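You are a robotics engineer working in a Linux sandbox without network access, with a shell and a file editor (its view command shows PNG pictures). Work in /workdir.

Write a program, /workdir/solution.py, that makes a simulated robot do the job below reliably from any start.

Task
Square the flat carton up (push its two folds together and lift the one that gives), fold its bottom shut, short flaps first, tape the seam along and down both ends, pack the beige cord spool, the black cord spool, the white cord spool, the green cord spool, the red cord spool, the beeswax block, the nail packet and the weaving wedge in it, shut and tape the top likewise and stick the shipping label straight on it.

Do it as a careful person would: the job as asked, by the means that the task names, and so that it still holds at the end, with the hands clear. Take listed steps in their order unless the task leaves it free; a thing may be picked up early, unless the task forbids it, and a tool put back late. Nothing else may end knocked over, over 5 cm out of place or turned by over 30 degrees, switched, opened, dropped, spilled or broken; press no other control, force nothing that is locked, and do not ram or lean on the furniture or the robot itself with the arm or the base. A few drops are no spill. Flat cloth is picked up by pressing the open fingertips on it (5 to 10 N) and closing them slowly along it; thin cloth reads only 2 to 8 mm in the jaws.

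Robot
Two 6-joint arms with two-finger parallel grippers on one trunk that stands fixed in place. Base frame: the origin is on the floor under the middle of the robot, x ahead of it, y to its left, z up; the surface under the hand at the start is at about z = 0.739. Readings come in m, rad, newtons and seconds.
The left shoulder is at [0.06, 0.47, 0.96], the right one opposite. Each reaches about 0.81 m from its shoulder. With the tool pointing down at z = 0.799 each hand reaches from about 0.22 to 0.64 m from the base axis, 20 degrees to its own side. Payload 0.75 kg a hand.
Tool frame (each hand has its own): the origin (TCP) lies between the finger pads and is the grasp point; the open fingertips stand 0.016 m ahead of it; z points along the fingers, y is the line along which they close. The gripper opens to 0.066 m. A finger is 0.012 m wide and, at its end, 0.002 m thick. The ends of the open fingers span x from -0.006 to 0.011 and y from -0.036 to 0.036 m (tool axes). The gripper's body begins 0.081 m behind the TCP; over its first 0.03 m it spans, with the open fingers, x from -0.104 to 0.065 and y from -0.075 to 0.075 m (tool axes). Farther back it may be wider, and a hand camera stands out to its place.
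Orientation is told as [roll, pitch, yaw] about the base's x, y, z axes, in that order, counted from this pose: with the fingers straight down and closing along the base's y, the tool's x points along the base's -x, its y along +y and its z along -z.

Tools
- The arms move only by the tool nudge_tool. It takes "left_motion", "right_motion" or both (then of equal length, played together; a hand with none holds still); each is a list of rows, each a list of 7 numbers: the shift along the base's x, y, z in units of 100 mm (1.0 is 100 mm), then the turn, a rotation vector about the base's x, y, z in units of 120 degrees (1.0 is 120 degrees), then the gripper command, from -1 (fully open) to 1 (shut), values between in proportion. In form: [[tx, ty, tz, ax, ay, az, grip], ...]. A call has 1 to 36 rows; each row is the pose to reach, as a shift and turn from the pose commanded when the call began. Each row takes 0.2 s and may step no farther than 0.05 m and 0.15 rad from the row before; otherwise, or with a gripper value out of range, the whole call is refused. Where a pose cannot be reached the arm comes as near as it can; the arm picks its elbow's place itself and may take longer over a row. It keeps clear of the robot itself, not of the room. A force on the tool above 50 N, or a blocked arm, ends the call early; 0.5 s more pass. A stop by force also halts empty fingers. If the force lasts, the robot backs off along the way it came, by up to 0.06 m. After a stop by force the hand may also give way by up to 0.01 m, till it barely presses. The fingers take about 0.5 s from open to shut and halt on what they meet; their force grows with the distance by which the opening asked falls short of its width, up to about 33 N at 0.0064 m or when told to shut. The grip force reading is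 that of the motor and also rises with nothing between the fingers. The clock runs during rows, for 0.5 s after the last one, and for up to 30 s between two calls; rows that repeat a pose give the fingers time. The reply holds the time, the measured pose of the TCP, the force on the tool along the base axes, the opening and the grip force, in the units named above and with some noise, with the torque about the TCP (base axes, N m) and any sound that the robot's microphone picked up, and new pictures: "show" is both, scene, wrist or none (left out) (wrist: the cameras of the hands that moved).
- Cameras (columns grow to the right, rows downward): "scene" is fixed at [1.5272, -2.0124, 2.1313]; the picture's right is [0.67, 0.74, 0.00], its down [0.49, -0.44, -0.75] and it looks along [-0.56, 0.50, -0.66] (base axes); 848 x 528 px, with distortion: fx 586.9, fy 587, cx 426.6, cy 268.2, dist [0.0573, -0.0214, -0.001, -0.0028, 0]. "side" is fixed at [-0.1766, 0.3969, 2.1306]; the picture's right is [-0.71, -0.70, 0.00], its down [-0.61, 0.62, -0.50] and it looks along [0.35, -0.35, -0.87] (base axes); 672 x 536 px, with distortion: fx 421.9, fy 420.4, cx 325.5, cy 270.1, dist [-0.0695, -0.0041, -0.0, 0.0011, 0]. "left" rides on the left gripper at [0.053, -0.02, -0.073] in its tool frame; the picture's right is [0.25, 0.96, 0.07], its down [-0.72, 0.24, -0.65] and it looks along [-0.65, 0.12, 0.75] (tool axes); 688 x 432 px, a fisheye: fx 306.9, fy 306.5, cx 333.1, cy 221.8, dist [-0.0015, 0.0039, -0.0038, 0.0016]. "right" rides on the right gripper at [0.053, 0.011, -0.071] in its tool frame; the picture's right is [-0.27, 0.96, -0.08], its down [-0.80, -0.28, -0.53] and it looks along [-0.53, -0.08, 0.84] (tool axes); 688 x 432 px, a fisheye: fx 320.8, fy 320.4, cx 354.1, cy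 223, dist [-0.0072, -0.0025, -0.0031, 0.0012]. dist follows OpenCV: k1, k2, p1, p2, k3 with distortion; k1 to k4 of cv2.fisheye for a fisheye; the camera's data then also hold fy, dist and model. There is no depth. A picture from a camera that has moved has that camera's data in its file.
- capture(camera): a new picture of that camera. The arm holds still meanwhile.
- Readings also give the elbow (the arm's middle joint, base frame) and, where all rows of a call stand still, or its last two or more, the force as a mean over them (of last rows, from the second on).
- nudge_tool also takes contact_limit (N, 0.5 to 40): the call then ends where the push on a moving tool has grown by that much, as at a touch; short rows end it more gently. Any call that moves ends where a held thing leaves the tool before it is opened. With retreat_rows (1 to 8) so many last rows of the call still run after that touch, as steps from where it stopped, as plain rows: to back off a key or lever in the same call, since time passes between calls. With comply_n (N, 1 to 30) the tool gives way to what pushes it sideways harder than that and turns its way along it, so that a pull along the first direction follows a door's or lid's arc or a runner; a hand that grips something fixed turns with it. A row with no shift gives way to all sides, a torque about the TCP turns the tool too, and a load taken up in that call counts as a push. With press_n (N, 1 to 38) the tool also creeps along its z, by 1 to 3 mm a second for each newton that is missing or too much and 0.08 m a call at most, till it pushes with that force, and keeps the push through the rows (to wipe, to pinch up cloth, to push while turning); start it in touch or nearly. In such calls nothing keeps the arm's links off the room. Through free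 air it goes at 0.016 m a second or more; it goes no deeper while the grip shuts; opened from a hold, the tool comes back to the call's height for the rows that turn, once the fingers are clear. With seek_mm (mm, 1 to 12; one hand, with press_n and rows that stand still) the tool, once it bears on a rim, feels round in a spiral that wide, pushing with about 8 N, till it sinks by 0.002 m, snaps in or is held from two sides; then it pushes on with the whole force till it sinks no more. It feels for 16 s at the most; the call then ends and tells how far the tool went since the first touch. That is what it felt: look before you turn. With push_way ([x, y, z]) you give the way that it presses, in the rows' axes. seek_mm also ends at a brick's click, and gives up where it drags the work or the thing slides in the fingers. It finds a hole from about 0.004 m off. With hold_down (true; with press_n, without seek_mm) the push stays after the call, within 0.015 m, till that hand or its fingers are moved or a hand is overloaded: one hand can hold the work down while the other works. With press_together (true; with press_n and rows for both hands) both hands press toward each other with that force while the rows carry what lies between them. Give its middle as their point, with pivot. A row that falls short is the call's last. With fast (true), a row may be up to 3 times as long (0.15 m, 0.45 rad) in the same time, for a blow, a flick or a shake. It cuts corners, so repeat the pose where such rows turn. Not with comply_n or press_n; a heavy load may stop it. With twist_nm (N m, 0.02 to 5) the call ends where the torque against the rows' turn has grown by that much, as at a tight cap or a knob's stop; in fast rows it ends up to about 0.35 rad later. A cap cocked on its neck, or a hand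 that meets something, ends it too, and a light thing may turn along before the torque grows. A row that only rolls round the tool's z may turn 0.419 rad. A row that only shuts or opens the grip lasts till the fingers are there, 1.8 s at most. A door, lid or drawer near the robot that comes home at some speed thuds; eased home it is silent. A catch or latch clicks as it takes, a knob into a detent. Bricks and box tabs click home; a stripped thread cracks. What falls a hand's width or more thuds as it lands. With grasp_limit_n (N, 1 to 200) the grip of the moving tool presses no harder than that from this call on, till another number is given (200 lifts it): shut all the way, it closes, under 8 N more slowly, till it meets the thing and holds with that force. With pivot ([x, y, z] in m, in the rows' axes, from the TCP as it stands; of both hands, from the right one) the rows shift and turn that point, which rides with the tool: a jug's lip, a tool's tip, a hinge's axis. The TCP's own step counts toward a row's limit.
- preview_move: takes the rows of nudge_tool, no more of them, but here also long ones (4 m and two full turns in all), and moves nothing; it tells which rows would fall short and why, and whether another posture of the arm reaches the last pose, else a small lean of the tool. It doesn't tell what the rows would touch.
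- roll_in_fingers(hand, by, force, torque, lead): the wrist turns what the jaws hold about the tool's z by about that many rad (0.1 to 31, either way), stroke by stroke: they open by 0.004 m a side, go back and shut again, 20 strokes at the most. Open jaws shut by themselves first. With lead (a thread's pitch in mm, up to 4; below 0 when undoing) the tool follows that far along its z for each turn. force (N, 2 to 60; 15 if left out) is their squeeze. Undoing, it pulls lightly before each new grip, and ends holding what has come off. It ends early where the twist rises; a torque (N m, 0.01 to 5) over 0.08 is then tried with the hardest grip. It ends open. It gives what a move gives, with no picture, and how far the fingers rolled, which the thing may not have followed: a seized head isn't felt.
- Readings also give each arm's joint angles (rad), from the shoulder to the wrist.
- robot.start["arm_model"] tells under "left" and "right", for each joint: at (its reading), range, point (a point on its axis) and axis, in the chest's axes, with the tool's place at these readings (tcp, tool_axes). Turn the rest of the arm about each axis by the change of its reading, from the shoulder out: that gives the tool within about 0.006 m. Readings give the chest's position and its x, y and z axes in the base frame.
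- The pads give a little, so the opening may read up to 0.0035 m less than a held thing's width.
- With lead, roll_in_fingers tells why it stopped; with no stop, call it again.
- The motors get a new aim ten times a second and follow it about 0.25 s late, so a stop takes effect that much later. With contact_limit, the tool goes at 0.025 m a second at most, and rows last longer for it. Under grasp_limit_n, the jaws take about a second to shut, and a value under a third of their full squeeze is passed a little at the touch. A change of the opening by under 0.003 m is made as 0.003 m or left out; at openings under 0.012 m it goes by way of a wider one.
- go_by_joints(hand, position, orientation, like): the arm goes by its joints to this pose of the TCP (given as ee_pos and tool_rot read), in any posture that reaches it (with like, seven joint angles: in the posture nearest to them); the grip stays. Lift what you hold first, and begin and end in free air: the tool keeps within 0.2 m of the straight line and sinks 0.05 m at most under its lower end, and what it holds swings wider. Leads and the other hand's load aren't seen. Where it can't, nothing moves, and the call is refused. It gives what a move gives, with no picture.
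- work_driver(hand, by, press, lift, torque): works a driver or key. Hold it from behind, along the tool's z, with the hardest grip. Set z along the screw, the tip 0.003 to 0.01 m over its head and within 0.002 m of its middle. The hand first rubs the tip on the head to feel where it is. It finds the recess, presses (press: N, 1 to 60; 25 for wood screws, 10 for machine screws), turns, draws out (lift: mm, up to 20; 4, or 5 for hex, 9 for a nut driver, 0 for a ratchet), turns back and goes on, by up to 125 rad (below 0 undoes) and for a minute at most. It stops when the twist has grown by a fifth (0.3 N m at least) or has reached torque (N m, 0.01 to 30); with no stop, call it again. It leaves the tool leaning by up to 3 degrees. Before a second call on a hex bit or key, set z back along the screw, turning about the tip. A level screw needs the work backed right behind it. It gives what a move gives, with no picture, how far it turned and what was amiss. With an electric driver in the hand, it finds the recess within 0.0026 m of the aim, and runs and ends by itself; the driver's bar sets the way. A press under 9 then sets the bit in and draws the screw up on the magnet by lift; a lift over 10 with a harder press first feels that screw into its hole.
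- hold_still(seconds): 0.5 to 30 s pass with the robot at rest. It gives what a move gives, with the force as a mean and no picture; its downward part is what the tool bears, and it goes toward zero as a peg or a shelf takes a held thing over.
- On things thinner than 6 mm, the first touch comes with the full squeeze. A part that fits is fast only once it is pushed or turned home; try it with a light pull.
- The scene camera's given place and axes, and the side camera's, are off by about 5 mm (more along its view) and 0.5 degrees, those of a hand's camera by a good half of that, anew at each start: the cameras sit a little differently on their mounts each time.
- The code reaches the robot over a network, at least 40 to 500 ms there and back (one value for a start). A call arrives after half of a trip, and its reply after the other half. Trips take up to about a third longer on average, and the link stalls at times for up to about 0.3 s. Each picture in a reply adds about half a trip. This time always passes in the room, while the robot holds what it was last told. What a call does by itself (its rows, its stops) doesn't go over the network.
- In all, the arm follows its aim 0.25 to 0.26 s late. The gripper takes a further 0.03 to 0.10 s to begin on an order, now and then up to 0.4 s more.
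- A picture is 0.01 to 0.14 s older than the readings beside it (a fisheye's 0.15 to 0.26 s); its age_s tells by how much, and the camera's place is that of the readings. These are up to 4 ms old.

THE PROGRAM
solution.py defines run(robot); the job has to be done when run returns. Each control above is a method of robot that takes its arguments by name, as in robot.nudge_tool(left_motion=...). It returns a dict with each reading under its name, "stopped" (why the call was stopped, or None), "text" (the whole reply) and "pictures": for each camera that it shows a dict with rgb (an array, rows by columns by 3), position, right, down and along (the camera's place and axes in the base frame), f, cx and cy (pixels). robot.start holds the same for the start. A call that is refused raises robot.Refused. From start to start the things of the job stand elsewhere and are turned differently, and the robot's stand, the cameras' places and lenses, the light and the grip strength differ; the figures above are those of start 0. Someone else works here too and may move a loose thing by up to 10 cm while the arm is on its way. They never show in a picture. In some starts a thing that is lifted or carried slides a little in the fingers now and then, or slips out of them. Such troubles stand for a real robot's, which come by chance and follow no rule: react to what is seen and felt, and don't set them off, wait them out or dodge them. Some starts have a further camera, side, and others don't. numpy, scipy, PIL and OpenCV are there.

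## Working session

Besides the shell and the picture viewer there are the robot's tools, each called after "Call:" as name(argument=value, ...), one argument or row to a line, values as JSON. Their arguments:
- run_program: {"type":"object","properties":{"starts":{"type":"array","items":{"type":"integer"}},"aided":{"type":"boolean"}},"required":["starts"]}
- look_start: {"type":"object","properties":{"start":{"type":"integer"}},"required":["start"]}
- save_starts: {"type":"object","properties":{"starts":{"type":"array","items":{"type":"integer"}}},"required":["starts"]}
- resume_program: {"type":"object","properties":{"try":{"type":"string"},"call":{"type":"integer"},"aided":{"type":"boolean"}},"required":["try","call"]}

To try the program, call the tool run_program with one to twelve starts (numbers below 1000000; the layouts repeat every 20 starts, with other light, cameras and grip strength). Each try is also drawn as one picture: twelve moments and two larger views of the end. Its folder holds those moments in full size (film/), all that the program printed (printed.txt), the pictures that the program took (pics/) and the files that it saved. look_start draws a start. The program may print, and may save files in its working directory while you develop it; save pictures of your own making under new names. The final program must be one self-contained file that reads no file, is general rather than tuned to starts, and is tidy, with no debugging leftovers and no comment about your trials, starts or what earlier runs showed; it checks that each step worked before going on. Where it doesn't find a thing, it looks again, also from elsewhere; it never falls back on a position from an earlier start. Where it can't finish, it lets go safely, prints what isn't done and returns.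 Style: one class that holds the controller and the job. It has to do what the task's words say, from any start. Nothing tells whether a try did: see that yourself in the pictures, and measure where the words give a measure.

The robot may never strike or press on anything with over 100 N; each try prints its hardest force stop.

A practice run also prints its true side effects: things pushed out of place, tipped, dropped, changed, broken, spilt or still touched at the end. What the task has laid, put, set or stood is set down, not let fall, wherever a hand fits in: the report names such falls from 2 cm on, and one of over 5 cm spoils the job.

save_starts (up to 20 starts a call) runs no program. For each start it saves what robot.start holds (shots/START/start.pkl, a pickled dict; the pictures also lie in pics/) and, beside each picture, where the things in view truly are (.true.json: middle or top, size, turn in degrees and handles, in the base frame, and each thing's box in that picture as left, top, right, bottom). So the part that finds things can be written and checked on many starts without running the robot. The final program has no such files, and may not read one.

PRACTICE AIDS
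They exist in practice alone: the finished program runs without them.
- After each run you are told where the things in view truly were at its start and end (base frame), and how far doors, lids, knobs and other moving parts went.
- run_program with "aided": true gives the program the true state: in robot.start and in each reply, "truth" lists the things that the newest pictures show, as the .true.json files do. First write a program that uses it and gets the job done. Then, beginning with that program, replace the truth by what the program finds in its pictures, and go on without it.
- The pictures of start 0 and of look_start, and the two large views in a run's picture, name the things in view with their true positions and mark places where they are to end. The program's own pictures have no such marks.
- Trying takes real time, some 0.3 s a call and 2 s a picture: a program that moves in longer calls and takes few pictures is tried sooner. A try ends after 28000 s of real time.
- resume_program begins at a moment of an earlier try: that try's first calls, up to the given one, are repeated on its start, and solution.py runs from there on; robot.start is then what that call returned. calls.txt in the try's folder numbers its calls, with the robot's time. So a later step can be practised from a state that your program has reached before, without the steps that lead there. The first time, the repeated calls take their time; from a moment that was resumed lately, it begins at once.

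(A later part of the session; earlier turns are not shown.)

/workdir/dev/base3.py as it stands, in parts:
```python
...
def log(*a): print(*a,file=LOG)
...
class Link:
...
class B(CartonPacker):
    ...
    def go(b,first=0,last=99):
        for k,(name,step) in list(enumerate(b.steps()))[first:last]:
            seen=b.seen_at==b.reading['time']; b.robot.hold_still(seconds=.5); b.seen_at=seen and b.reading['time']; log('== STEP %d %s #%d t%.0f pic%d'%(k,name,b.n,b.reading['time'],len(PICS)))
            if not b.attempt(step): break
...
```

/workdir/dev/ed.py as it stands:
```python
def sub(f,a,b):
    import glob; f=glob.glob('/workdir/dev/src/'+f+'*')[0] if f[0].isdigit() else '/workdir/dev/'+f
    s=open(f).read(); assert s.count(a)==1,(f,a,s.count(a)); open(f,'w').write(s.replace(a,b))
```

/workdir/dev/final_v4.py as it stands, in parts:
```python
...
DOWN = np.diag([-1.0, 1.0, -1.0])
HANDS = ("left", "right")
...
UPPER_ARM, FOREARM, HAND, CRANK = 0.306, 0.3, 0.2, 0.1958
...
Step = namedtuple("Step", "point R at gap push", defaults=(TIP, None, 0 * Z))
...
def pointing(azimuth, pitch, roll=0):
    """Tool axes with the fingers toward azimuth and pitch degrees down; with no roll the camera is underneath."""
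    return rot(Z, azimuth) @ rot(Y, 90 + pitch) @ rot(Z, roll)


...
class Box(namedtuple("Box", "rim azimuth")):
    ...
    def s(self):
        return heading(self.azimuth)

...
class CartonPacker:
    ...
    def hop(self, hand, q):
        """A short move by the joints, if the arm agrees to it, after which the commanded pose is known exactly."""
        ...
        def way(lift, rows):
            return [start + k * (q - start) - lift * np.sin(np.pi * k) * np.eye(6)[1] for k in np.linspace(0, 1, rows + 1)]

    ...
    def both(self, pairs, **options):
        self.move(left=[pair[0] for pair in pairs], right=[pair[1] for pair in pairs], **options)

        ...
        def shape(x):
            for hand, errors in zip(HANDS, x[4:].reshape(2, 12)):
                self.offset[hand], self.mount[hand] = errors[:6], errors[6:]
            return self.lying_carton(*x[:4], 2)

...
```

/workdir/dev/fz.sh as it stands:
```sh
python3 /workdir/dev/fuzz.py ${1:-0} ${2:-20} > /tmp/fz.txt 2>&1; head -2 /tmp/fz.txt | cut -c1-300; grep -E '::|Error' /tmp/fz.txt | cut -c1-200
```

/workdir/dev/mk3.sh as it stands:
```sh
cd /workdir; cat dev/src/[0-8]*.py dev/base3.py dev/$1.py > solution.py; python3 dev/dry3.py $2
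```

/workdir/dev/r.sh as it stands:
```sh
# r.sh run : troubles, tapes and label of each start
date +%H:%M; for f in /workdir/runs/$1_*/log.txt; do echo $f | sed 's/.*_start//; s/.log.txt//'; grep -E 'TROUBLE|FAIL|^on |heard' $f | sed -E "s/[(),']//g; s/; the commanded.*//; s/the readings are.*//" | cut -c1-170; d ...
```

View /tmp/m.png

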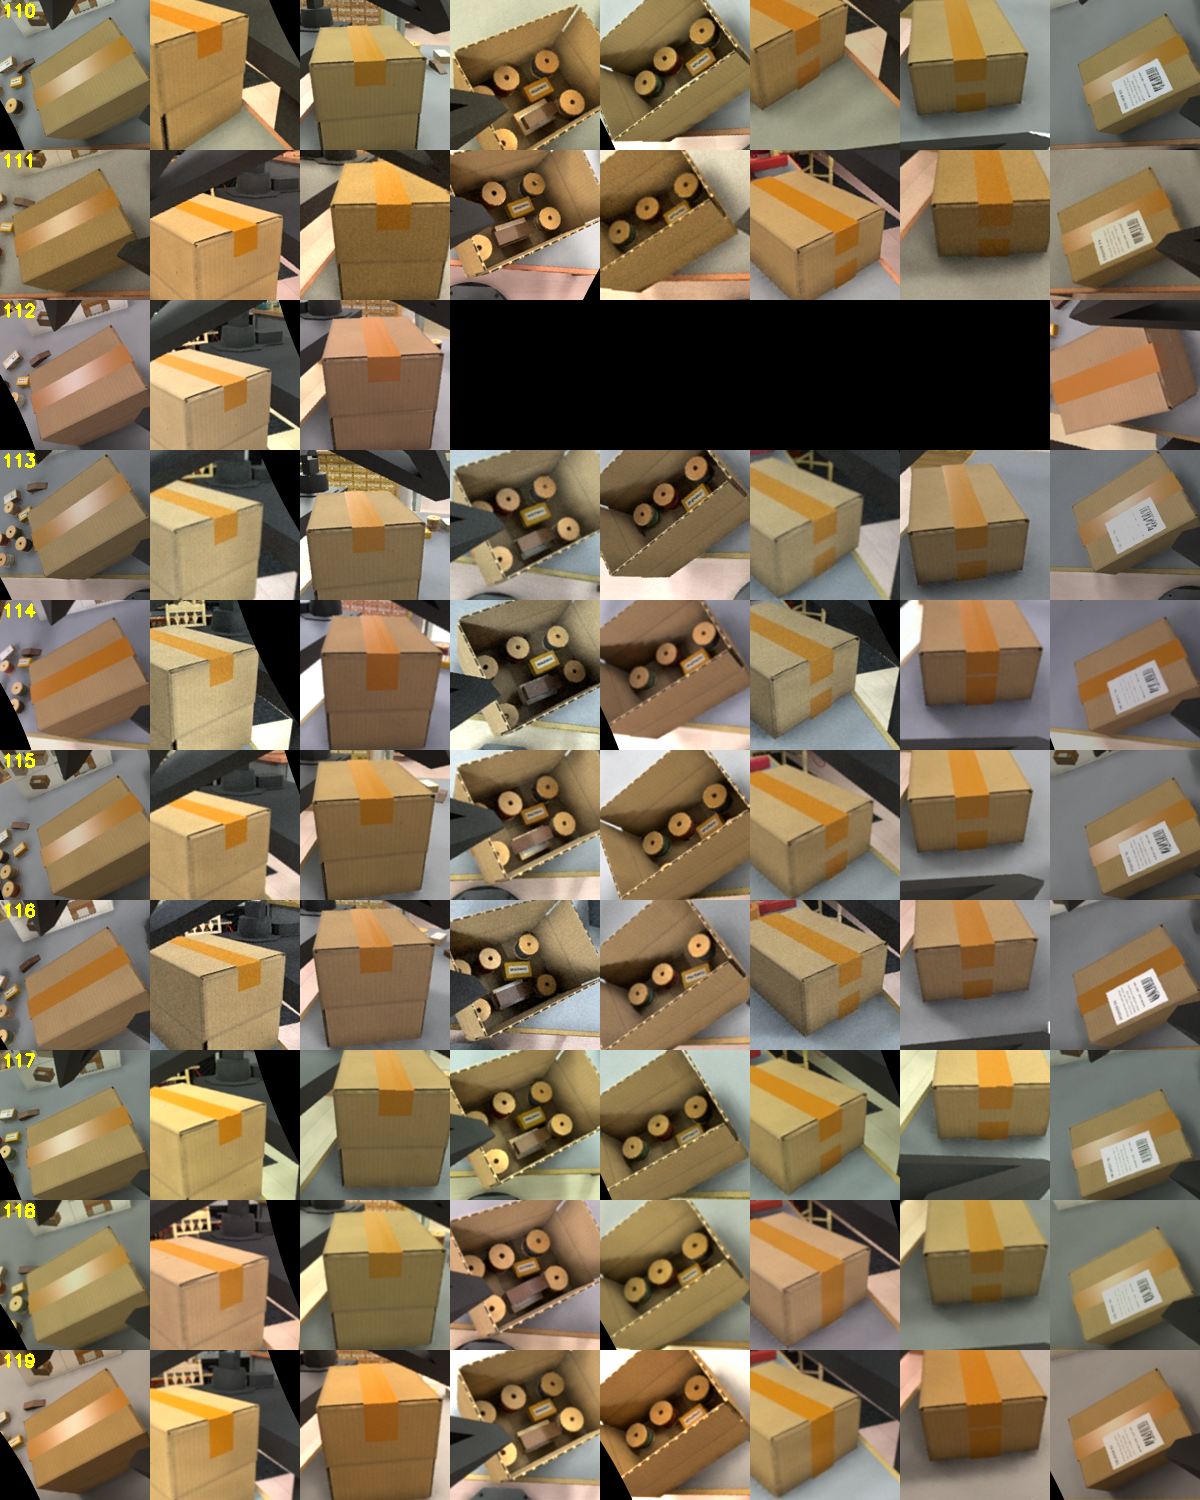

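```bash
cd /workdir && cmp solution.py dev/final_v4.py && sed -n 283,296p runs/097_start112/calls.txt && cat > solution.py <<'EOF'
def run(robot):
    print(robot.start["text"])
EOF
```

```text
283 720.9 s capture
284 725.1 s nudge_tool
285 726.2 s hold_still
286 726.3 s capture
287 729.4 s nudge_tool
288 730.5 s hold_still
289 730.6 s capture
290 738.5 s nudge_tool
291 743.3 s nudge_tool
292 751.1 s nudge_tool
293 753.3 s nudge_tool
294 755.5 s nudge_tool
295 756.4 s nudge_tool
296 757.2 s go_by_joints
```

Call:
resume_program(
  try="097_start112",
  call=294,
)

```text
start 112: the program ran to its end; ended at 756 s after 0 calls; force stops 0; side effects: none; picture: runs/098_start112/film.png
truly, at the start (base frame, m): flat carton middle [0.425, 0.087, 0.732], turned -91.0 degrees; beige cord spool middle [0.31, 0.423, 0.751], turned -106.0 degrees; flat carton inside top [0.381, 0.088, 0.819], turned -91.0 degrees; black cord spool middle [0.512, 0.402, 0.751], turned -40.0 degrees; white cord spool middle [0.439, 0.313, 0.751], turned 22.0 degrees; green cord spool middle [0.413, 0.389, 0.751], turned 51.0 degrees; red cord spool middle [0.311, 0.339, 0.751], turned 84.0 degrees; beeswax block middle [0.514, 0.298, 0.741], turned -97.0 degrees; nail packet middle [0.623, 0.372, 0.745], turned -54.0 degrees; weaving wedge middle [0.605, 0.233, 0.74], turned -62.0 degrees; shipping label middle [0.566, -0.302, 0.805], turned -91.0 degrees; flat carton front bottom flap middle [0.332, 0.089, 0.732], turned to 0.0 degrees (shut 90.0, open 0.0); flat carton left bottom flap middle [0.336, 0.124, 0.739], turned to 0.0 degrees (shut 90.0, open 0.0); flat carton back bottom flap middle [0.327, -0.081, 0.742], turned to 0.0 degrees (shut 90.0, open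 0.0); flat carton right bottom flap middle [0.33, -0.116, 0.735], turned to -0.0 degrees (shut 90.0, open 0.0); flat carton left wall middle [0.426, 0.122, 0.739], turned to 2.0 degrees (shut 90.0, open 0.0)
truly, at the end (base frame, m): flat carton middle [0.309, -0.043, 0.867], turned -71.0 degrees; beige cord spool middle [0.31, 0.423, 0.751], turned -106.0 degrees; flat carton inside top [0.391, -0.015, 0.911], turned -71.0 degrees; black cord spool middle [0.512, 0.402, 0.751], turned -40.0 degrees; white cord spool middle [0.439, 0.313, 0.751], turned 22.0 degrees; green cord spool middle [0.413, 0.389, 0.751], turned 51.0 degrees; red cord spool middle [0.311, 0.339, 0.751], turned 84.0 degrees; beeswax block middle [0.514, 0.298, 0.741], turned -97.0 degrees; nail packet middle [0.623, 0.372, 0.745], turned -54.0 degrees; weaving wedge middle [0.605, 0.233, 0.74], turned -62.0 degrees; shipping label middle [0.566, -0.302, 0.805], turned -91.0 degrees; flat carton left wall middle [0.351, 0.1, 0.867], turned to 89.6 degrees (shut 90.0, open 0.0); flat carton right wall middle [0.432, -0.13, 0.867], turned to 89.6 degrees (shut 90.0, open 0.0); flat carton right top flap middle [0.431, -0.13, 0.777], turned to -0.0 degrees (shut 90.0, open 0.0); flat carton left top flap middle [0.351, 0.1, 0.777], turned to 0.0 degrees (shut 90.0, open 0.0); flat carton left bottom flap middle [0.365, 0.059, 0.913], turned to 90.0 degrees (shut 90.0, open 0.0)
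truly, parts that move: flat carton front bottom flap turns from 90 (shut) to 0 (open) degrees: 0 at the start, 0 to 90.3 on the way, 90.2 at the end; flat carton left bottom flap turns from 90 (shut) to 0 (open) degrees: 0 at the start, 0 to 99.3 on the way, 90 at the end; flat carton back bottom flap turns from 90 (shut) to 0 (open) degrees: 0 at the start, 0 to 90.3 on the way, 90.2 at the end; flat carton right bottom flap turns from 90 (shut) to 0 (open) degrees: -0 at the start, -0 to 96 on the way, 90 at the end; flat carton left wall turns from 90 (shut) to 0 (open) degrees: 2 at the start, 2 to 135 on the way, 89.6 at the end; flat carton back wall turns from 90 (shut) to 0 (open) degrees: 178 at the start, 45 to 178 on the way, 90.4 at the end; flat carton back top flap turns from 90 (shut) to 0 (open) degrees: 0 at the start, 0 to 0 on the way, 0 at the end; flat carton front top flap turns from 90 (shut) to 0 (open) degrees: 0 at the start, 0 to 1 on the way, 1 at the end
time: 755.5
left_ee_pos: [0.3095, 0.1275, 0.8471]
left_tool_rot: [1.473, 0.016, -2.887]
left_wrist_force: [-0.6, 1.2, 3.6]
left_ft_torque: [0.15, 0.06, -0.02]
left_finger_gap: 0.0496
left_finger_force: 0.1
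left_joint angles: [0.648, 0.637, 0.0, 2.428, -0.672, -1.412, -1.539]
left_elbow: [0.24, 0.3329, 1.166]
left hand out of reach, approached as far as the arm can: row 8 (row 8: the arm would meet the robot's body; short by 0.004 m and 0.0 rad)
right_ee_pos: [0.4505, -0.1724, 0.84]
right_tool_rot: [-0.026, -1.443, 1.843]
right_wrist_force: [-5.1, -2.0, 3.1]
right_ft_torque: [0.12, 0.06, 0.15]
right_finger_gap: 0.0
right_finger_force: 25.7
right_joint angles: [0.236, 0.883, 0.0, 1.607, 1.484, 1.475, -2.492]
right_elbow: [0.3221, -0.407, 1.104]
left joints allow a turn about the tool's z of: [0.0, -4.538]
right joints allow a turn about the tool's z of: [5.411, -0.524]
chest position: [-0.0002, -0.0, 0.9601]
chest axes: [[1.0, 0.0, 0.0], [0.0, 1.0, 0.0], [0.0, 0.0, 1.0]]
```

```bash
cd /workdir && cp dev/final_v4.py solution.py; cat dev/marg.py | cut -c1-260; sed -n 1,60p dev/fuzz.py | cut -c1-260
```

```text
# marg.py : per source line, worst joint margins in the nominal job
import sys; sys.path.insert(0,'/workdir/dev')
from sim import *
M={}
def command(b,h,q):
    f=sys._getframe(1); sw=False
    while f.f_code.co_name in('play','move','both','swing','ready','ready_both','look','grip','level','roll'): sw|=f.f_code.co_name=='swing'; f=f.f_back
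    if not sw:
        P=b.chain(h,q)[2]; v=np.array([abs(q[3]),abs(q[5]),q[4],-q[4],norm(P[3]-P[0]),q[1]]); k=(f.f_code.co_name,f.f_lineno,h[0]); M[k]=np.maximum(M.get(k,-9),v)
    return CartonPacker.command(b,h,q)
S.command=command
def fb(b): b.seen_at=b.reading['time']; b.flaps=np.ones(4)*90
S.find_box=fb
for st in eval(sys.argv[1]):
    b=make(st)
    for name,step in b.steps()[1:]: step()
for k,v in M.items():
    if (v>[2.8,2.8,2.05,1.68,.585,1.1]).any(): print(*k,v.round(3))
# fuzz.py n : kinematic feasibility of all steps under random offsets and places
import sys,traceback; sys.path.insert(0,'/workdir/dev')
from sim import *
import sim
S.command=CartonPacker.command
def swing(b,h,q,pace=1): b.play({h:[(q,b.gap[h],0*Z,b.at[h])]})
S.swing=swing
def find_box(b,hands=HANDS):
    [b.look(h,BOX_LOOKS) for h in hands]; k=1 if b.fresh else .35; b.fresh=False
    b.box=Box(b.box.rim+k*np.r_[rng.uniform(-.015,.015,2),0],b.box.azimuth+k*rng.uniform(-7,7)); b.seen_at=b.reading['time']; b.flaps=flaps()
S.find_box=find_box; S.jit=1
def sits(b): b.gun=np.r_[rng.uniform(-.003,.008),0,rng.uniform(-.003,.01),rng.normal(0,.03),rng.uniform(-.16,.03),rng.normal(0,.03)]; return True
S.gun_sits_well=sits
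verbose()
from collections import Counter; C=Counter()
for k in range(*map(int,sys.argv[1:])):
    rng=np.random.default_rng(k); st=[0,1,2,3,4,6,7,8,11,12][k%10]; b=make(st)
    b.offset={h:rng.normal(0,[.015,.008,.008,.05,.05,.05]) for h in HANDS}; b.joints=lambda h:b.aim[h]
    b.tools=[t._replace(foot=t.foot+np.r_[rng.normal(0,.008,2),0],azimuth=t.azimuth+rng.normal(0,3)) for t in b.tools]
    for name,step in b.steps()[1:]:
        b.fresh=True; b.next_flaps={'fold':np.array([86,46]*2),'tape':90,'stic':90}.get(name[:4],0)
        try: step()
        except Trouble as e:
            f=[f for f in traceback.extract_tb(e.__traceback__) if f.name not in('move','line','nearest','both','ready','ready_both','posture','roll')][-1]
            C[name[:12],f.name,f.lineno,str(e)[:32]]+=1; print(k,b.aim['right'][3:].round(1),end=' '); b.gun=np.zeros(6)
            if not b.box: break
print(); src=''.join(open(f).read() for f in sorted(glob.glob('/workdir/dev/src/[0-8]*.py'))).split('\n')
for k,v in C.most_common(): print(v,*k,'::',src[k[2]-1].strip()[:90])
```

```bash
cd /workdir && ls runs/098_start112/film | tail -4; cat > solution.py <<'EOF'
import re
def run(robot):
    def pv(row):
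        t = robot.preview_move(left_motion=[[0.1,0,0.1,0,0,0,-0.5], row+[-0.5]])["text"]
        return t
    print(pv([-0.2,0,0,0,0,0])[:500])
    for z in (-0.3,0,0.2,0.4,0.6):
        out=[]
        for x,y in ((-0.4,0),(-0.2,0),(0.0,0),(0.1,0),(0.2,0),(0,-0.3),(0,0.3),(0,0.6)):
            m=re.findall(r'short by ([\d.]+)',pv([x,y,z,0,0,0])); out.append(m[-1] if m else '-')
        print(z,*out)
EOF
```

```text
08_367s.png
09_491s.png
10_611s.png
11_756s.png
```

Call:
resume_program(
  try="097_start112",
  call=294,
)

```text
start 112: the program ran to its end; ended at 758 s after 41 calls; force stops 0; side effects: none; picture: runs/099_start112/film.png
truly, at the start (base frame, m): flat carton middle [0.425, 0.087, 0.732], turned -91.0 degrees; beige cord spool middle [0.31, 0.423, 0.751], turned -106.0 degrees; flat carton inside top [0.381, 0.088, 0.819], turned -91.0 degrees; black cord spool middle [0.512, 0.402, 0.751], turned -40.0 degrees; white cord spool middle [0.439, 0.313, 0.751], turned 22.0 degrees; green cord spool middle [0.413, 0.389, 0.751], turned 51.0 degrees; red cord spool middle [0.311, 0.339, 0.751], turned 84.0 degrees; beeswax block middle [0.514, 0.298, 0.741], turned -97.0 degrees; nail packet middle [0.623, 0.372, 0.745], turned -54.0 degrees; weaving wedge middle [0.605, 0.233, 0.74], turned -62.0 degrees; shipping label middle [0.566, -0.302, 0.805], turned -91.0 degrees; flat carton front bottom flap middle [0.332, 0.089, 0.732], turned to 0.0 degrees (shut 90.0, open 0.0); flat carton left bottom flap middle [0.336, 0.124, 0.739], turned to 0.0 degrees (shut 90.0, open 0.0); flat carton back bottom flap middle [0.327, -0.081, 0.742], turned to 0.0 degrees (shut 90.0, open 0.0); flat carton right bottom flap middle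 [0.33, -0.116, 0.735], turned to -0.0 degrees (shut 90.0, open 0.0); flat carton left wall middle [0.426, 0.122, 0.739], turned to 2.0 degrees (shut 90.0, open 0.0)
truly, at the end (base frame, m): flat carton middle [0.309, -0.043, 0.867], turned -71.0 degrees; beige cord spool middle [0.31, 0.423, 0.751], turned -106.0 degrees; flat carton inside top [0.391, -0.015, 0.911], turned -71.0 degrees; black cord spool middle [0.512, 0.402, 0.751], turned -40.0 degrees; white cord spool middle [0.439, 0.313, 0.751], turned 22.0 degrees; green cord spool middle [0.413, 0.389, 0.751], turned 51.0 degrees; red cord spool middle [0.311, 0.339, 0.751], turned 84.0 degrees; beeswax block middle [0.514, 0.298, 0.741], turned -97.0 degrees; nail packet middle [0.623, 0.372, 0.745], turned -54.0 degrees; weaving wedge middle [0.605, 0.233, 0.74], turned -62.0 degrees; shipping label middle [0.566, -0.302, 0.805], turned -91.0 degrees; flat carton left wall middle [0.351, 0.1, 0.867], turned to 89.6 degrees (shut 90.0, open 0.0); flat carton right wall middle [0.432, -0.13, 0.867], turned to 89.6 degrees (shut 90.0, open 0.0); flat carton right top flap middle [0.431, -0.13, 0.777], turned to -0.0 degrees (shut 90.0, open 0.0); flat carton left top flap middle [0.351, 0.1, 0.777], turned to 0.0 degrees (shut 90.0, open 0.0); flat carton left bottom flap middle [0.365, 0.059, 0.913], turned to 90.0 degrees (shut 90.0, open 0.0)
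truly, parts that move: flat carton front bottom flap turns from 90 (shut) to 0 (open) degrees: 0 at the start, 0 to 0 on the way, 0 at the end; flat carton left bottom flap turns from 90 (shut) to 0 (open) degrees: 0 at the start, 0 to 90 on the way, 90 at the end; flat carton back bottom flap turns from 90 (shut) to 0 (open) degrees: 0 at the start, 0 to 0 on the way, 0 at the end; flat carton right bottom flap turns from 90 (shut) to 0 (open) degrees: -0 at the start, -0 to -0 on the way, -0 at the end; flat carton left wall turns from 90 (shut) to 0 (open) degrees: 2 at the start, 2 to 89.6 on the way, 89.6 at the end; flat carton right wall turns from 90 (shut) to 0 (open) degrees: 89.6 at the start, 89.6 to 89.6 on the way, 89.6 at the end; flat carton right top flap turns from 90 (shut) to 0 (open) degrees: -0 at the start, -0 to -0 on the way, -0 at the end; flat carton left top flap turns from 90 (shut) to 0 (open) degrees: 0 at the start, 0 to 0 on the way, 0 at the end
left hand would fall short: row 2 (row 2: the arm would meet the robot's body; short by 0.007 m and 0.0 rad; no clear posture reaches the last pose from here; it does with the tool turned by [0.262, 0.07, 0.0] rad about the base axes)
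-0.3 0.049 0.036 0.023 - - 0.028 0.028 0.04
0 0.014 0.007 - - - - - -
0.2 - - - - - - - -
0.4 - - - - - - - -
0.6 - - - - - - - -
```

```bash
cd /workdir && cp dev/final_v4.py solution.py; python3 -c "
import cv2,glob
f=sorted(glob.glob('runs/098_start112/film/*'));print(f[-3:])
im=cv2.imread('runs/098_start112/film.png');print(im.shape);h=im.shape[0];cv2.imwrite('/tmp/m.png',cv2.resize(im[int(h*.58):],None,fx=.8,fy=.8))"
```

```text
['runs/098_start112/film/09_491s.png', 'runs/098_start112/film/10_611s.png', 'runs/098_start112/film/11_756s.png']
(1000, 1280, 3)
```

View /tmp/m.png

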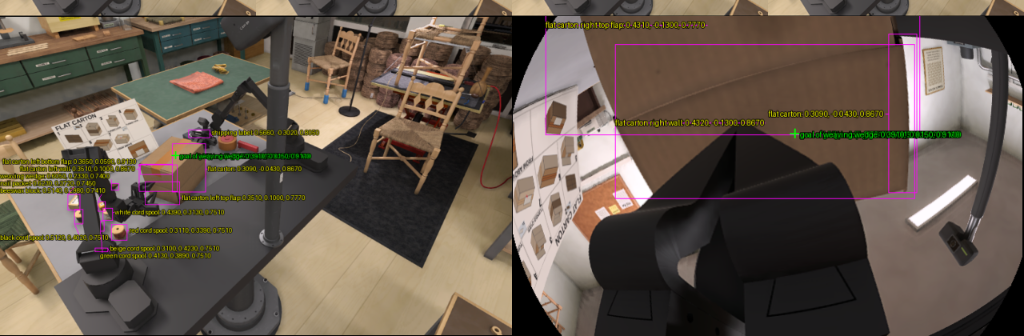

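```bash
cd /workdir && cmp solution.py dev/final_v4.py && cat dev/ed.py && python3 - <<'EOF'
import sys; sys.path.insert(0,'/workdir/dev')
from ed import sub
sub('00','"""\nfrom collections','"""\nimport re\nfrom collections')
sub('10','''        self.load = {h: (0.0, 0 * Z) for h in HANDS}
''','''        self.load = {h: (0.0, 0 * Z) for h in HANDS}
        self.adrift = {h: 0.0 for h in HANDS}
''')
sub('10','''            if self.reading["stopped"] or "out of reach" in self.reading["text"]:
''','''            for hand, metres, radians in re.findall(r"(left|right) hand out of reach(?:.*short by (\\S+) m and (\\S+))?", self.reading["text"]):
                self.adrift[hand] += float(metres or 1) + HAND * float(radians or 0)
            if self.reading["stopped"] or "out of reach" in self.reading["text"] and max(self.adrift[hand] for hand in ways) > 0.01:
''')
sub('10','''                                                   orientation=list(Rotation.from_matrix(R @ DOWN).as_euler("xyz")))
''','''                                                   orientation=list(Rotation.from_matrix(R @ DOWN).as_euler("xyz")))
            self.adrift[hand] = 0.0
''')
sub('10','''for angles in way(lift, rows)[1:]]})
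''','''for angles in way(lift, rows)[1:]]})
        if self.adrift[hand]:
            self.hop(hand, q)
''')
sub('10','''"""Play rows of (joint angles, gap, push, point of push) for one hand or both."""''','''"""Play rows of (joint angles, gap, push, point of push) for one hand or both, which may fall a little short."""''')
sub('50','''        return (Step(centre + reach, pointing(azimuth + 180, 8, roll), gap=0.05, push=-force * s),
''','''        clear_of_stand = 0.5 * (azimuth - 90) * (roll / 90) ** 2
        return (Step(centre + reach, pointing(azimuth + 180 - clear_of_stand, 8, roll), gap=0.05, push=-force * s),
''')
EOF
grep -rhoE "(left|right) hand out of reach.*" runs/*/log.txt | sed -E 's/[0-9.]+/N/g' | sort | uniq -c | sort -rn | head -8 | cut -c1-230
cat > dev/f21.py <<'EOF'
import re as _re
def _probe(s,name,k):
    rows={m:np.array(v) for m,v in k.items() if m.endswith('_motion')}
    f=sys._getframe(2); sw=''
    while f.f_code.co_name in('play','move','both','swing','ready','ready_both','look','grip','level','roll','<listcomp>'): sw='S' if f.f_code.co_name=='swing' else sw; f=f.f_back
    for m in rows:
        if np.abs(rows[m][:,:6]).max()<.01: continue
        def pv(d):
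            t=s.r.preview_move(**{n:(r+np.r_[d,0,0,0,0]*(n==m)).tolist() for n,r in rows.items()})['text']
            return _re.findall(r"would meet (?:the )?(?:robot's )?(\w+)",t)
        sg=1 if m[0]=='l' else -1; out=[]
        for tag,d in (('xz',[-.2,0,-.2]),('y',[0,-.25*sg,0]),('up',[.15,0,.15])):
            w=pv(np.array(d))
            if w: out.append('%s:%s:%s'%(tag,w[0],[a for a in(.25,.5,.75,1) if a==1 or pv(np.array(d)*a)][0]))
        if out: log('MARG',f.f_code.co_name,f.f_lineno,sw+m[0],*out)
_ga=Link.__getattr__
def _ga2(s,name):
    f=_ga(s,name)
    def g(**k):
        if name=='nudge_tool' and not s.b.dry: _probe(s,name,k)
        return f(**k)
    return g
Link.__getattr__=_ga2
def exp(b):
    if not b.dry: b.go()
EOF
sh dev/mk3.sh f21 0 | tail -2; cp solution.py /tmp/f21_solution.py; sh dev/fz.sh; cp dev/final_v4.py solution.py
```

```text
def sub(f,a,b):
    import glob; f=glob.glob('/workdir/dev/src/'+f+'*')[0] if f[0].isdigit() else '/workdir/dev/'+f
    s=open(f).read(); assert s.count(a)==1,(f,a,s.count(a)); open(f,'w').write(s.replace(a,b))
      4 right hand out of reach, approached as far as the arm can: row N (row N: the arm can't take that pose from this posture; short by N m and N rad)
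      1 right hand out of reach, approached as far as the arm can: row N (row N: joint N at its end (N is at the shoulder); short by N m and N rad)
      1 left hand out of reach, approached as far as the arm can: row N (row N: the arm can't take that pose from this posture; short by N m and N rad)
dry END 0
```

```bash
cd /workdir && cp /tmp/f21_solution.py solution.py && grep -c adrift solution.py
```

```text
5
```

Call:
run_program(
  starts=[112,113,117,118],
  aided=true,
)

```text
start 112: the program ran to its end; ended at 1792 s after 2057 calls; force stops 0; side effects: none; picture: runs/100_start112/film.png
truly, at the start (base frame, m): flat carton middle [0.425, 0.087, 0.732], turned -91.0 degrees; beige cord spool middle [0.31, 0.423, 0.751], turned -106.0 degrees; flat carton inside top [0.381, 0.088, 0.819], turned -91.0 degrees; black cord spool middle [0.512, 0.402, 0.751], turned -40.0 degrees; white cord spool middle [0.439, 0.313, 0.751], turned 22.0 degrees; green cord spool middle [0.413, 0.389, 0.751], turned 51.0 degrees; red cord spool middle [0.311, 0.339, 0.751], turned 84.0 degrees; beeswax block middle [0.514, 0.298, 0.741], turned -97.0 degrees; nail packet middle [0.623, 0.372, 0.745], turned -54.0 degrees; weaving wedge middle [0.605, 0.233, 0.74], turned -62.0 degrees; shipping label middle [0.566, -0.302, 0.805], turned -91.0 degrees; flat carton front bottom flap middle [0.332, 0.089, 0.732], turned to 0.0 degrees (shut 90.0, open 0.0); flat carton left bottom flap middle [0.336, 0.124, 0.739], turned to 0.0 degrees (shut 90.0, open 0.0); flat carton back bottom flap middle [0.327, -0.081, 0.742], turned to 0.0 degrees (shut 90.0, open 0.0); flat carton right bottom flap middle [0.33, -0.116, 0.735], turned to -0.0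 degrees (shut 90.0, open 0.0); flat carton left wall middle [0.426, 0.122, 0.739], turned to 2.0 degrees (shut 90.0, open 0.0)
truly, at the end (base frame, m): beige cord spool middle [0.388, -0.117, 0.758], turned -136.0 degrees; flat carton inside top [0.395, -0.02, 0.738], turned -70.0 degrees; black cord spool middle [0.462, -0.087, 0.758], turned -110.0 degrees; white cord spool middle [0.326, 0.049, 0.758], turned -18.0 degrees; green cord spool middle [0.404, 0.081, 0.758], turned -2.0 degrees; red cord spool middle [0.447, 0.011, 0.754], turned 36.0 degrees; beeswax block middle [0.416, -0.054, 0.748], turned -73.0 degrees; nail packet middle [0.36, -0.028, 0.752], turned -66.0 degrees; weaving wedge middle [0.359, -0.041, 0.777], turned -69.0 degrees; shipping label middle [0.36, -0.037, 0.835], turned 20.0 degrees; flat carton back top flap middle [0.354, -0.035, 0.833], turned to 90.2 degrees (shut 90.0, open 0.0); flat carton left top flap middle [0.368, 0.054, 0.829], turned to 89.9 degrees (shut 90.0, open 0.0); flat carton right top flap middle [0.423, -0.093, 0.829], turned to 89.9 degrees (shut 90.0, open 0.0); flat carton left wall middle [0.353, 0.095, 0.783], turned to 89.9 degrees (shut 90.0, open 0.0); flat carton back wall middle [0.314, -0.05, 0.783], turned to 90.1 degrees (shut 90.0, open 0.0); flat carton front top flap middle [0.436, -0.004, 0.833], turned to 90.1 degrees (shut 90.0, open 0.0)
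truly, parts that move: flat carton front bottom flap turns from 90 (shut) to 0 (open) degrees: 0 at the start, 0 to 90.3 on the way, 90 at the end; flat carton left bottom flap turns from 90 (shut) to 0 (open) degrees: 0 at the start, 0 to 100 on the way, 89.7 at the end; flat carton back bottom flap turns from 90 (shut) to 0 (open) degrees: 0 at the start, 0 to 90.3 on the way, 90.1 at the end; flat carton right bottom flap turns from 90 (shut) to 0 (open) degrees: -0 at the start, -0 to 96 on the way, 89.7 at the end; flat carton left wall turns from 90 (shut) to 0 (open) degrees: 2 at the start, 2 to 135 on the way, 89.9 at the end; flat carton back wall turns from 90 (shut) to 0 (open) degrees: 178 at the start, 45 to 178 on the way, 90.1 at the end; flat carton back top flap turns from 90 (shut) to 0 (open) degrees: 0 at the start, 0 to 90.3 on the way, 90.2 at the end; flat carton front top flap turns from 90 (shut) to 0 (open) degrees: 0 at the start, 0 to 90.3 on the way, 90.1 at the end

start 113: the program ran to its end; ended at 2780 s after 2234 calls; force stops 0; side effects: none; picture: runs/100_start113/film.png
truly, at the start (base frame, m): flat carton middle [0.462, 0.073, 0.74], turned -95.0 degrees; beige cord spool middle [0.573, 0.362, 0.761], turned -103.0 degrees; flat carton inside top [0.418, 0.076, 0.827], turned -95.0 degrees; black cord spool middle [0.409, 0.285, 0.761], turned -73.0 degrees; white cord spool middle [0.363, 0.377, 0.761], turned -13.0 degrees; green cord spool middle [0.464, 0.339, 0.761], turned 88.0 degrees; red cord spool middle [0.449, 0.41, 0.761], turned 118.0 degrees; beeswax block middle [0.534, 0.294, 0.75], turned -69.0 degrees; nail packet middle [0.632, 0.379, 0.752], turned -77.0 degrees; weaving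 wedge middle [0.646, 0.247, 0.749], turned -97.0 degrees; shipping label middle [0.578, -0.324, 0.813], turned -95.0 degrees; flat carton back bottom flap middle [0.354, -0.088, 0.75], turned to 0.0 degrees (shut 90.0, open 0.0); flat carton left bottom flap middle [0.376, 0.115, 0.747], turned to 0.0 degrees (shut 90.0, open 0.0); flat carton left wall middle [0.465, 0.108, 0.747], turned to 2.0 degrees (shut 90.0, open 0.0); flat carton front bottom flap middle [0.369, 0.081, 0.74], turned to 0.0 degrees (shut 90.0, open 0.0); flat carton back wall middle [0.447, -0.097, 0.75], turned to 178.0 degrees (shut 90.0, open 0.0)
truly, at the end (base frame, m): beige cord spool middle [0.376, -0.106, 0.768], turned 166.0 degrees; flat carton inside top [0.396, -0.013, 0.746], turned -68.0 degrees; black cord spool middle [0.471, -0.059, 0.768], turned 10.0 degrees; white cord spool middle [0.32, 0.048, 0.768], turned -71.0 degrees; green cord spool middle [0.413, 0.079, 0.768], turned 32.0 degrees; red cord spool middle [0.438, 0.023, 0.766], turned 61.0 degrees; beeswax block middle [0.418, -0.046, 0.757], turned -73.0 degrees; nail packet middle [0.351, -0.03, 0.758], turned -69.0 degrees; weaving wedge middle [0.356, -0.033, 0.782], turned -70.0 degrees; shipping label middle [0.359, -0.032, 0.843], turned 21.0 degrees; flat carton left top flap middle [0.367, 0.059, 0.837], turned to 89.9 degrees (shut 90.0, open 0.0); flat carton back top flap middle [0.355, -0.031, 0.841], turned to 90.1 degrees (shut 90.0, open 0.0); flat carton right top flap middle [0.424, -0.087, 0.837], turned to 89.9 degrees (shut 90.0, open 0.0); flat carton left wall middle [0.351, 0.099, 0.791], turned to 89.5 degrees (shut 90.0, open 0.0); flat carton front top flap middle [0.436, 0.003, 0.841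], turned to 90.1 degrees (shut 90.0, open 0.0); flat carton back wall middle [0.315, -0.047, 0.791], turned to 90.5 degrees (shut 90.0, open 0.0)
truly, parts that move: flat carton back bottom flap turns from 90 (shut) to 0 (open) degrees: 0 at the start, 0 to 90.3 on the way, 90 at the end; flat carton left bottom flap turns from 90 (shut) to 0 (open) degrees: 0 at the start, 0 to 100.2 on the way, 89.7 at the end; flat carton left wall turns from 90 (shut) to 0 (open) degrees: 2 at the start, 2 to 135 on the way, 89.5 at the end; flat carton front bottom flap turns from 90 (shut) to 0 (open) degrees: 0 at the start, 0 to 90.3 on the way, 90 at the end; flat carton back wall turns from 90 (shut) to 0 (open) degrees: 178 at the start, 45 to 178 on the way, 90.5 at the end; flat carton right bottom flap turns from 90 (shut) to 0 (open) degrees: -0 at the start, -0 to 97.3 on the way, 89.7 at the end; flat carton back top flap turns from 90 (shut) to 0 (open) degrees: 0 at the start, 0 to 90.3 on the way, 90.1 at the end; flat carton front top flap turns from 90 (shut) to 0 (open) degrees: 0 at the start, 0 to 90.3 on the way, 90.1 at the end

start 117: the program ran to its end; ended at 2874 s after 2362 calls; force stops 0; side effects: none; picture: runs/100_start117/film.png
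truly, at the start (base frame, m): flat carton middle [0.448, 0.102, 0.732], turned -88.0 degrees; beige cord spool middle [0.343, 0.376, 0.753], turned -72.0 degrees; flat carton inside top [0.404, 0.101, 0.819], turned -88.0 degrees; black cord spool middle [0.349, 0.31, 0.753], turned -29.0 degrees; white cord spool middle [0.423, 0.391, 0.753], turned -26.0 degrees; green cord spool middle [0.437, 0.324, 0.753], turned 62.0 degrees; red cord spool middle [0.499, 0.412, 0.753], turned 132.0 degrees; beeswax block middle [0.507, 0.332, 0.742], turned -86.0 degrees; nail packet middle [0.62, 0.389, 0.744], turned -92.0 degrees; weaving wedge middle [0.61, 0.283, 0.74], turned -77.0 degrees; shipping label middle [0.61, -0.278, 0.805], turned -88.0 degrees; flat carton back bottom flap middle [0.36, -0.071, 0.742], turned to 0.0 degrees (shut 90.0, open 0.0); flat carton front bottom flap middle [0.354, 0.099, 0.732], turned to 0.0 degrees (shut 90.0, open 0.0); flat carton left bottom flap middle [0.357, 0.134, 0.739], turned to 0.0 degrees (shut 90.0, open 0.0); flat carton back wall middle [0.453, -0.068, 0.742], turned to 178.0 degrees (shut 90.0, open 0.0); flat carton left wall middle [0.447, 0.137, 0.739], turned to 2.0 degrees (shut 90.0, open 0.0)
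truly, at the end (base frame, m): beige cord spool middle [0.382, -0.111, 0.76], turned -83.0 degrees; flat carton inside top [0.39, -0.016, 0.738], turned -70.0 degrees; black cord spool middle [0.463, -0.076, 0.76], turned -87.0 degrees; white cord spool middle [0.32, 0.049, 0.76], turned 136.0 degrees; green cord spool middle [0.401, 0.081, 0.76], turned 6.0 degrees; red cord spool middle [0.438, 0.013, 0.758], turned 93.0 degrees; beeswax block middle [0.412, -0.053, 0.749], turned -73.0 degrees; nail packet middle [0.353, -0.03, 0.75], turned -73.0 degrees; weaving wedge middle [0.357, -0.041, 0.773], turned -71.0 degrees; shipping label middle [0.351, -0.034, 0.835], turned 21.0 degrees; flat carton back top flap middle [0.351, -0.035, 0.833], turned to 90.1 degrees (shut 90.0, open 0.0); flat carton left top flap middle [0.365, 0.056, 0.829], turned to 89.8 degrees (shut 90.0, open 0.0); flat carton right top flap middle [0.417, -0.092, 0.829], turned to 89.9 degrees (shut 90.0, open 0.0); flat carton left wall middle [0.349, 0.096, 0.783], turned to 88.3 degrees (shut 90.0, open 0.0); flat carton back wall middle [0.31, -0.05, 0.783], turned to 91.7 degrees (shut 90.0, open 0.0); flat carton front top flap middle [0.431, -0.001, 0.833], turned to 90.1 degrees (shut 90.0, open 0.0)
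truly, parts that move: flat carton back bottom flap turns from 90 (shut) to 0 (open) degrees: 0 at the start, -0.3 to 90.3 on the way, 90 at the end; flat carton front bottom flap turns from 90 (shut) to 0 (open) degrees: 0 at the start, 0 to 90.3 on the way, 90 at the end; flat carton left bottom flap turns from 90 (shut) to 0 (open) degrees: 0 at the start, 0 to 106.6 on the way, 89.7 at the end; flat carton back wall turns from 90 (shut) to 0 (open) degrees: 178 at the start, 45 to 178 on the way, 91.7 at the end; flat carton left wall turns from 90 (shut) to 0 (open) degrees: 2 at the start, 2 to 135 on the way, 88.3 at the end; flat carton right bottom flap turns from 90 (shut) to 0 (open) degrees: -0 at the start, -0 to 98.7 on the way, 89.7 at the end; flat carton back top flap turns from 90 (shut) to 0 (open) degrees: 0 at the start, 0 to 90.3 on the way, 90.1 at the end; flat carton front top flap turns from 90 (shut) to 0 (open) degrees: 0 at the start, 0 to 90.3 on the way, 90.1 at the end

start 118: the program ran to its end; ended at 2133 s after 2175 calls; force stops 1, the hardest at 74 N; side effects: none; picture: runs/100_start118/film.png
truly, at the start (base frame, m): flat carton middle [0.432, 0.081, 0.733], turned -92.0 degrees; beige cord spool middle [0.328, 0.402, 0.753], turned -60.0 degrees; flat carton inside top [0.388, 0.083, 0.82], turned -92.0 degrees; black cord spool middle [0.336, 0.299, 0.753], turned -45.0 degrees; white cord spool middle [0.418, 0.398, 0.753], turned -22.0 degrees; green cord spool middle [0.422, 0.289, 0.753], turned 73.0 degrees; red cord spool middle [0.511, 0.417, 0.753], turned 92.0 degrees; beeswax block middle [0.492, 0.315, 0.743], turned -77.0 degrees; nail packet middle [0.59, 0.45, 0.747], turned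 -105.0 degrees; weaving wedge middle [0.571, 0.282, 0.741], turned -97.0 degrees; shipping label middle [0.567, -0.31, 0.806], turned -92.0 degrees; flat carton back bottom flap middle [0.332, -0.085, 0.743], turned to 0.0 degrees (shut 90.0, open 0.0); flat carton front bottom flap middle [0.338, 0.084, 0.733], turned to 0.0 degrees (shut 90.0, open 0.0); flat carton left bottom flap middle [0.344, 0.119, 0.74], turned to 0.0 degrees (shut 90.0, open 0.0); flat carton back wall middle [0.426, -0.089, 0.743], turned to 178.0 degrees (shut 90.0, open 0.0); flat carton left wall middle [0.434, 0.116, 0.74], turned to 2.0 degrees (shut 90.0, open 0.0)
truly, at the end (base frame, m): beige cord spool middle [0.38, -0.1, 0.761], turned -142.0 degrees; flat carton inside top [0.391, -0.013, 0.739], turned -70.0 degrees; black cord spool middle [0.466, -0.071, 0.761], turned -53.0 degrees; white cord spool middle [0.321, 0.051, 0.761], turned -76.0 degrees; green cord spool middle [0.405, 0.085, 0.761], turned 10.0 degrees; red cord spool middle [0.432, 0.02, 0.759], turned 18.0 degrees; beeswax block middle [0.413, -0.04, 0.75], turned -75.0 degrees; nail packet middle [0.348, -0.025, 0.753], turned 109.0 degrees; weaving wedge middle [0.357, -0.028, 0.778], turned -71.0 degrees; shipping label middle [0.352, -0.029, 0.836], turned 21.0 degrees; flat carton left top flap middle [0.364, 0.06, 0.831], turned to 89.9 degrees (shut 90.0, open 0.0); flat carton back top flap middle [0.35, -0.03, 0.834], turned to 90.2 degrees (shut 90.0, open 0.0); flat carton right top flap middle [0.418, -0.088, 0.831], turned to 89.9 degrees (shut 90.0, open 0.0); flat carton left wall middle [0.349, 0.1, 0.784], turned to 89.5 degrees (shut 90.0, open 0.0); flat carton back wall middle [0.31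, -0.044, 0.784], turned to 90.5 degrees (shut 90.0, open 0.0); flat carton front top flap middle [0.432, 0.002, 0.834], turned to 90.1 degrees (shut 90.0, open 0.0)
truly, parts that move: flat carton back bottom flap turns from 90 (shut) to 0 (open) degrees: 0 at the start, 0 to 90.3 on the way, 90 at the end; flat carton front bottom flap turns from 90 (shut) to 0 (open) degrees: 0 at the start, 0 to 90.3 on the way, 90 at the end; flat carton left bottom flap turns from 90 (shut) to 0 (open) degrees: 0 at the start, 0 to 99.7 on the way, 89.7 at the end; flat carton back wall turns from 90 (shut) to 0 (open) degrees: 178 at the start, 45 to 178 on the way, 90.5 at the end; flat carton left wall turns from 90 (shut) to 0 (open) degrees: 2 at the start, 2 to 135 on the way, 89.5 at the end; flat carton right bottom flap turns from 90 (shut) to 0 (open) degrees: -0 at the start, -0 to 96.6 on the way, 89.7 at the end; flat carton back top flap turns from 90 (shut) to 0 (open) degrees: 0 at the start, 0 to 90.3 on the way, 90.2 at the end; flat carton front top flap turns from 90 (shut) to 0 (open) degrees: 0 at the start, -1.4 to 90.3 on the way, 90.1 at the end
```

```bash
cd /workdir && cp dev/final_v4.py solution.py; R=$(ls runs | tail -1 | cut -c1-3); echo $R; sh dev/r.sh $R; grep -H -E "MARG|TEXT" runs/${R}_*/log.txt | sed -E 's/runs.*_start//; s/.log.txt:(MARG)?//' | sort -k2,3 | uniq -c | cut -c5-110 | head -70
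```

```text
100
14:55
112
on [ 0.004 -0.009 -0.002 -0.025] 0.9056603773584906
113
TROUBLE #603 [tape 1227 tape_seam 1198 take_gun 1109] Troublestopped in row 1 right hand: the held thing left the tool
on [ 0.001 -0.003 -0.001 -0.805] 0.9056603773584906
117
TROUBLE #147 [fold 898 fold_long_flaps 956 move 450] Troublestopped in row 14 left hand: the arm was blocked hand on something outside
TROUBLE #170 [fold 897 bring 978 find_box 710] Troublethe carton is not to be seen
TROUBLE #193 [fold 897 bring 978 find_box 710] Troublethe carton is not to be seen
on [ 0.001 -0.007 -0.002  0.414] 0.9056603773584906
118
TROUBLE #341 [pack 1350 pick 1307 seize 1269] Troublestopped in row 6 left hand: the force on the tool passed its limit at 74 N 
on [-0.001 -0.003 -0.002  0.144] 0.9038461538461539
112:True 112:True 113:True 113:True 117:True 117:True 118:True 118:True 
  1 117   TEXT #147: stopped in row 14 (left hand): the arm was blocked (hand on something outside); the c
  1 118   TEXT #341: stopped in row 6 (left hand): the force on the tool passed its limit at 74 N (the rea
  1 113   TEXT #603: stopped in row 1 (right hand): the held thing left the tool; the commanded pose is no
  1 112 squeeze 1010 l xz:body:0.75
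  1 112 turn_over 1027 l xz:body:0.75
  1 117 turn_over 1027 l xz:body:1
  1 118 turn_over 1027 l xz:body:1
  1 112 turn_over 1029 l xz:body:1
```

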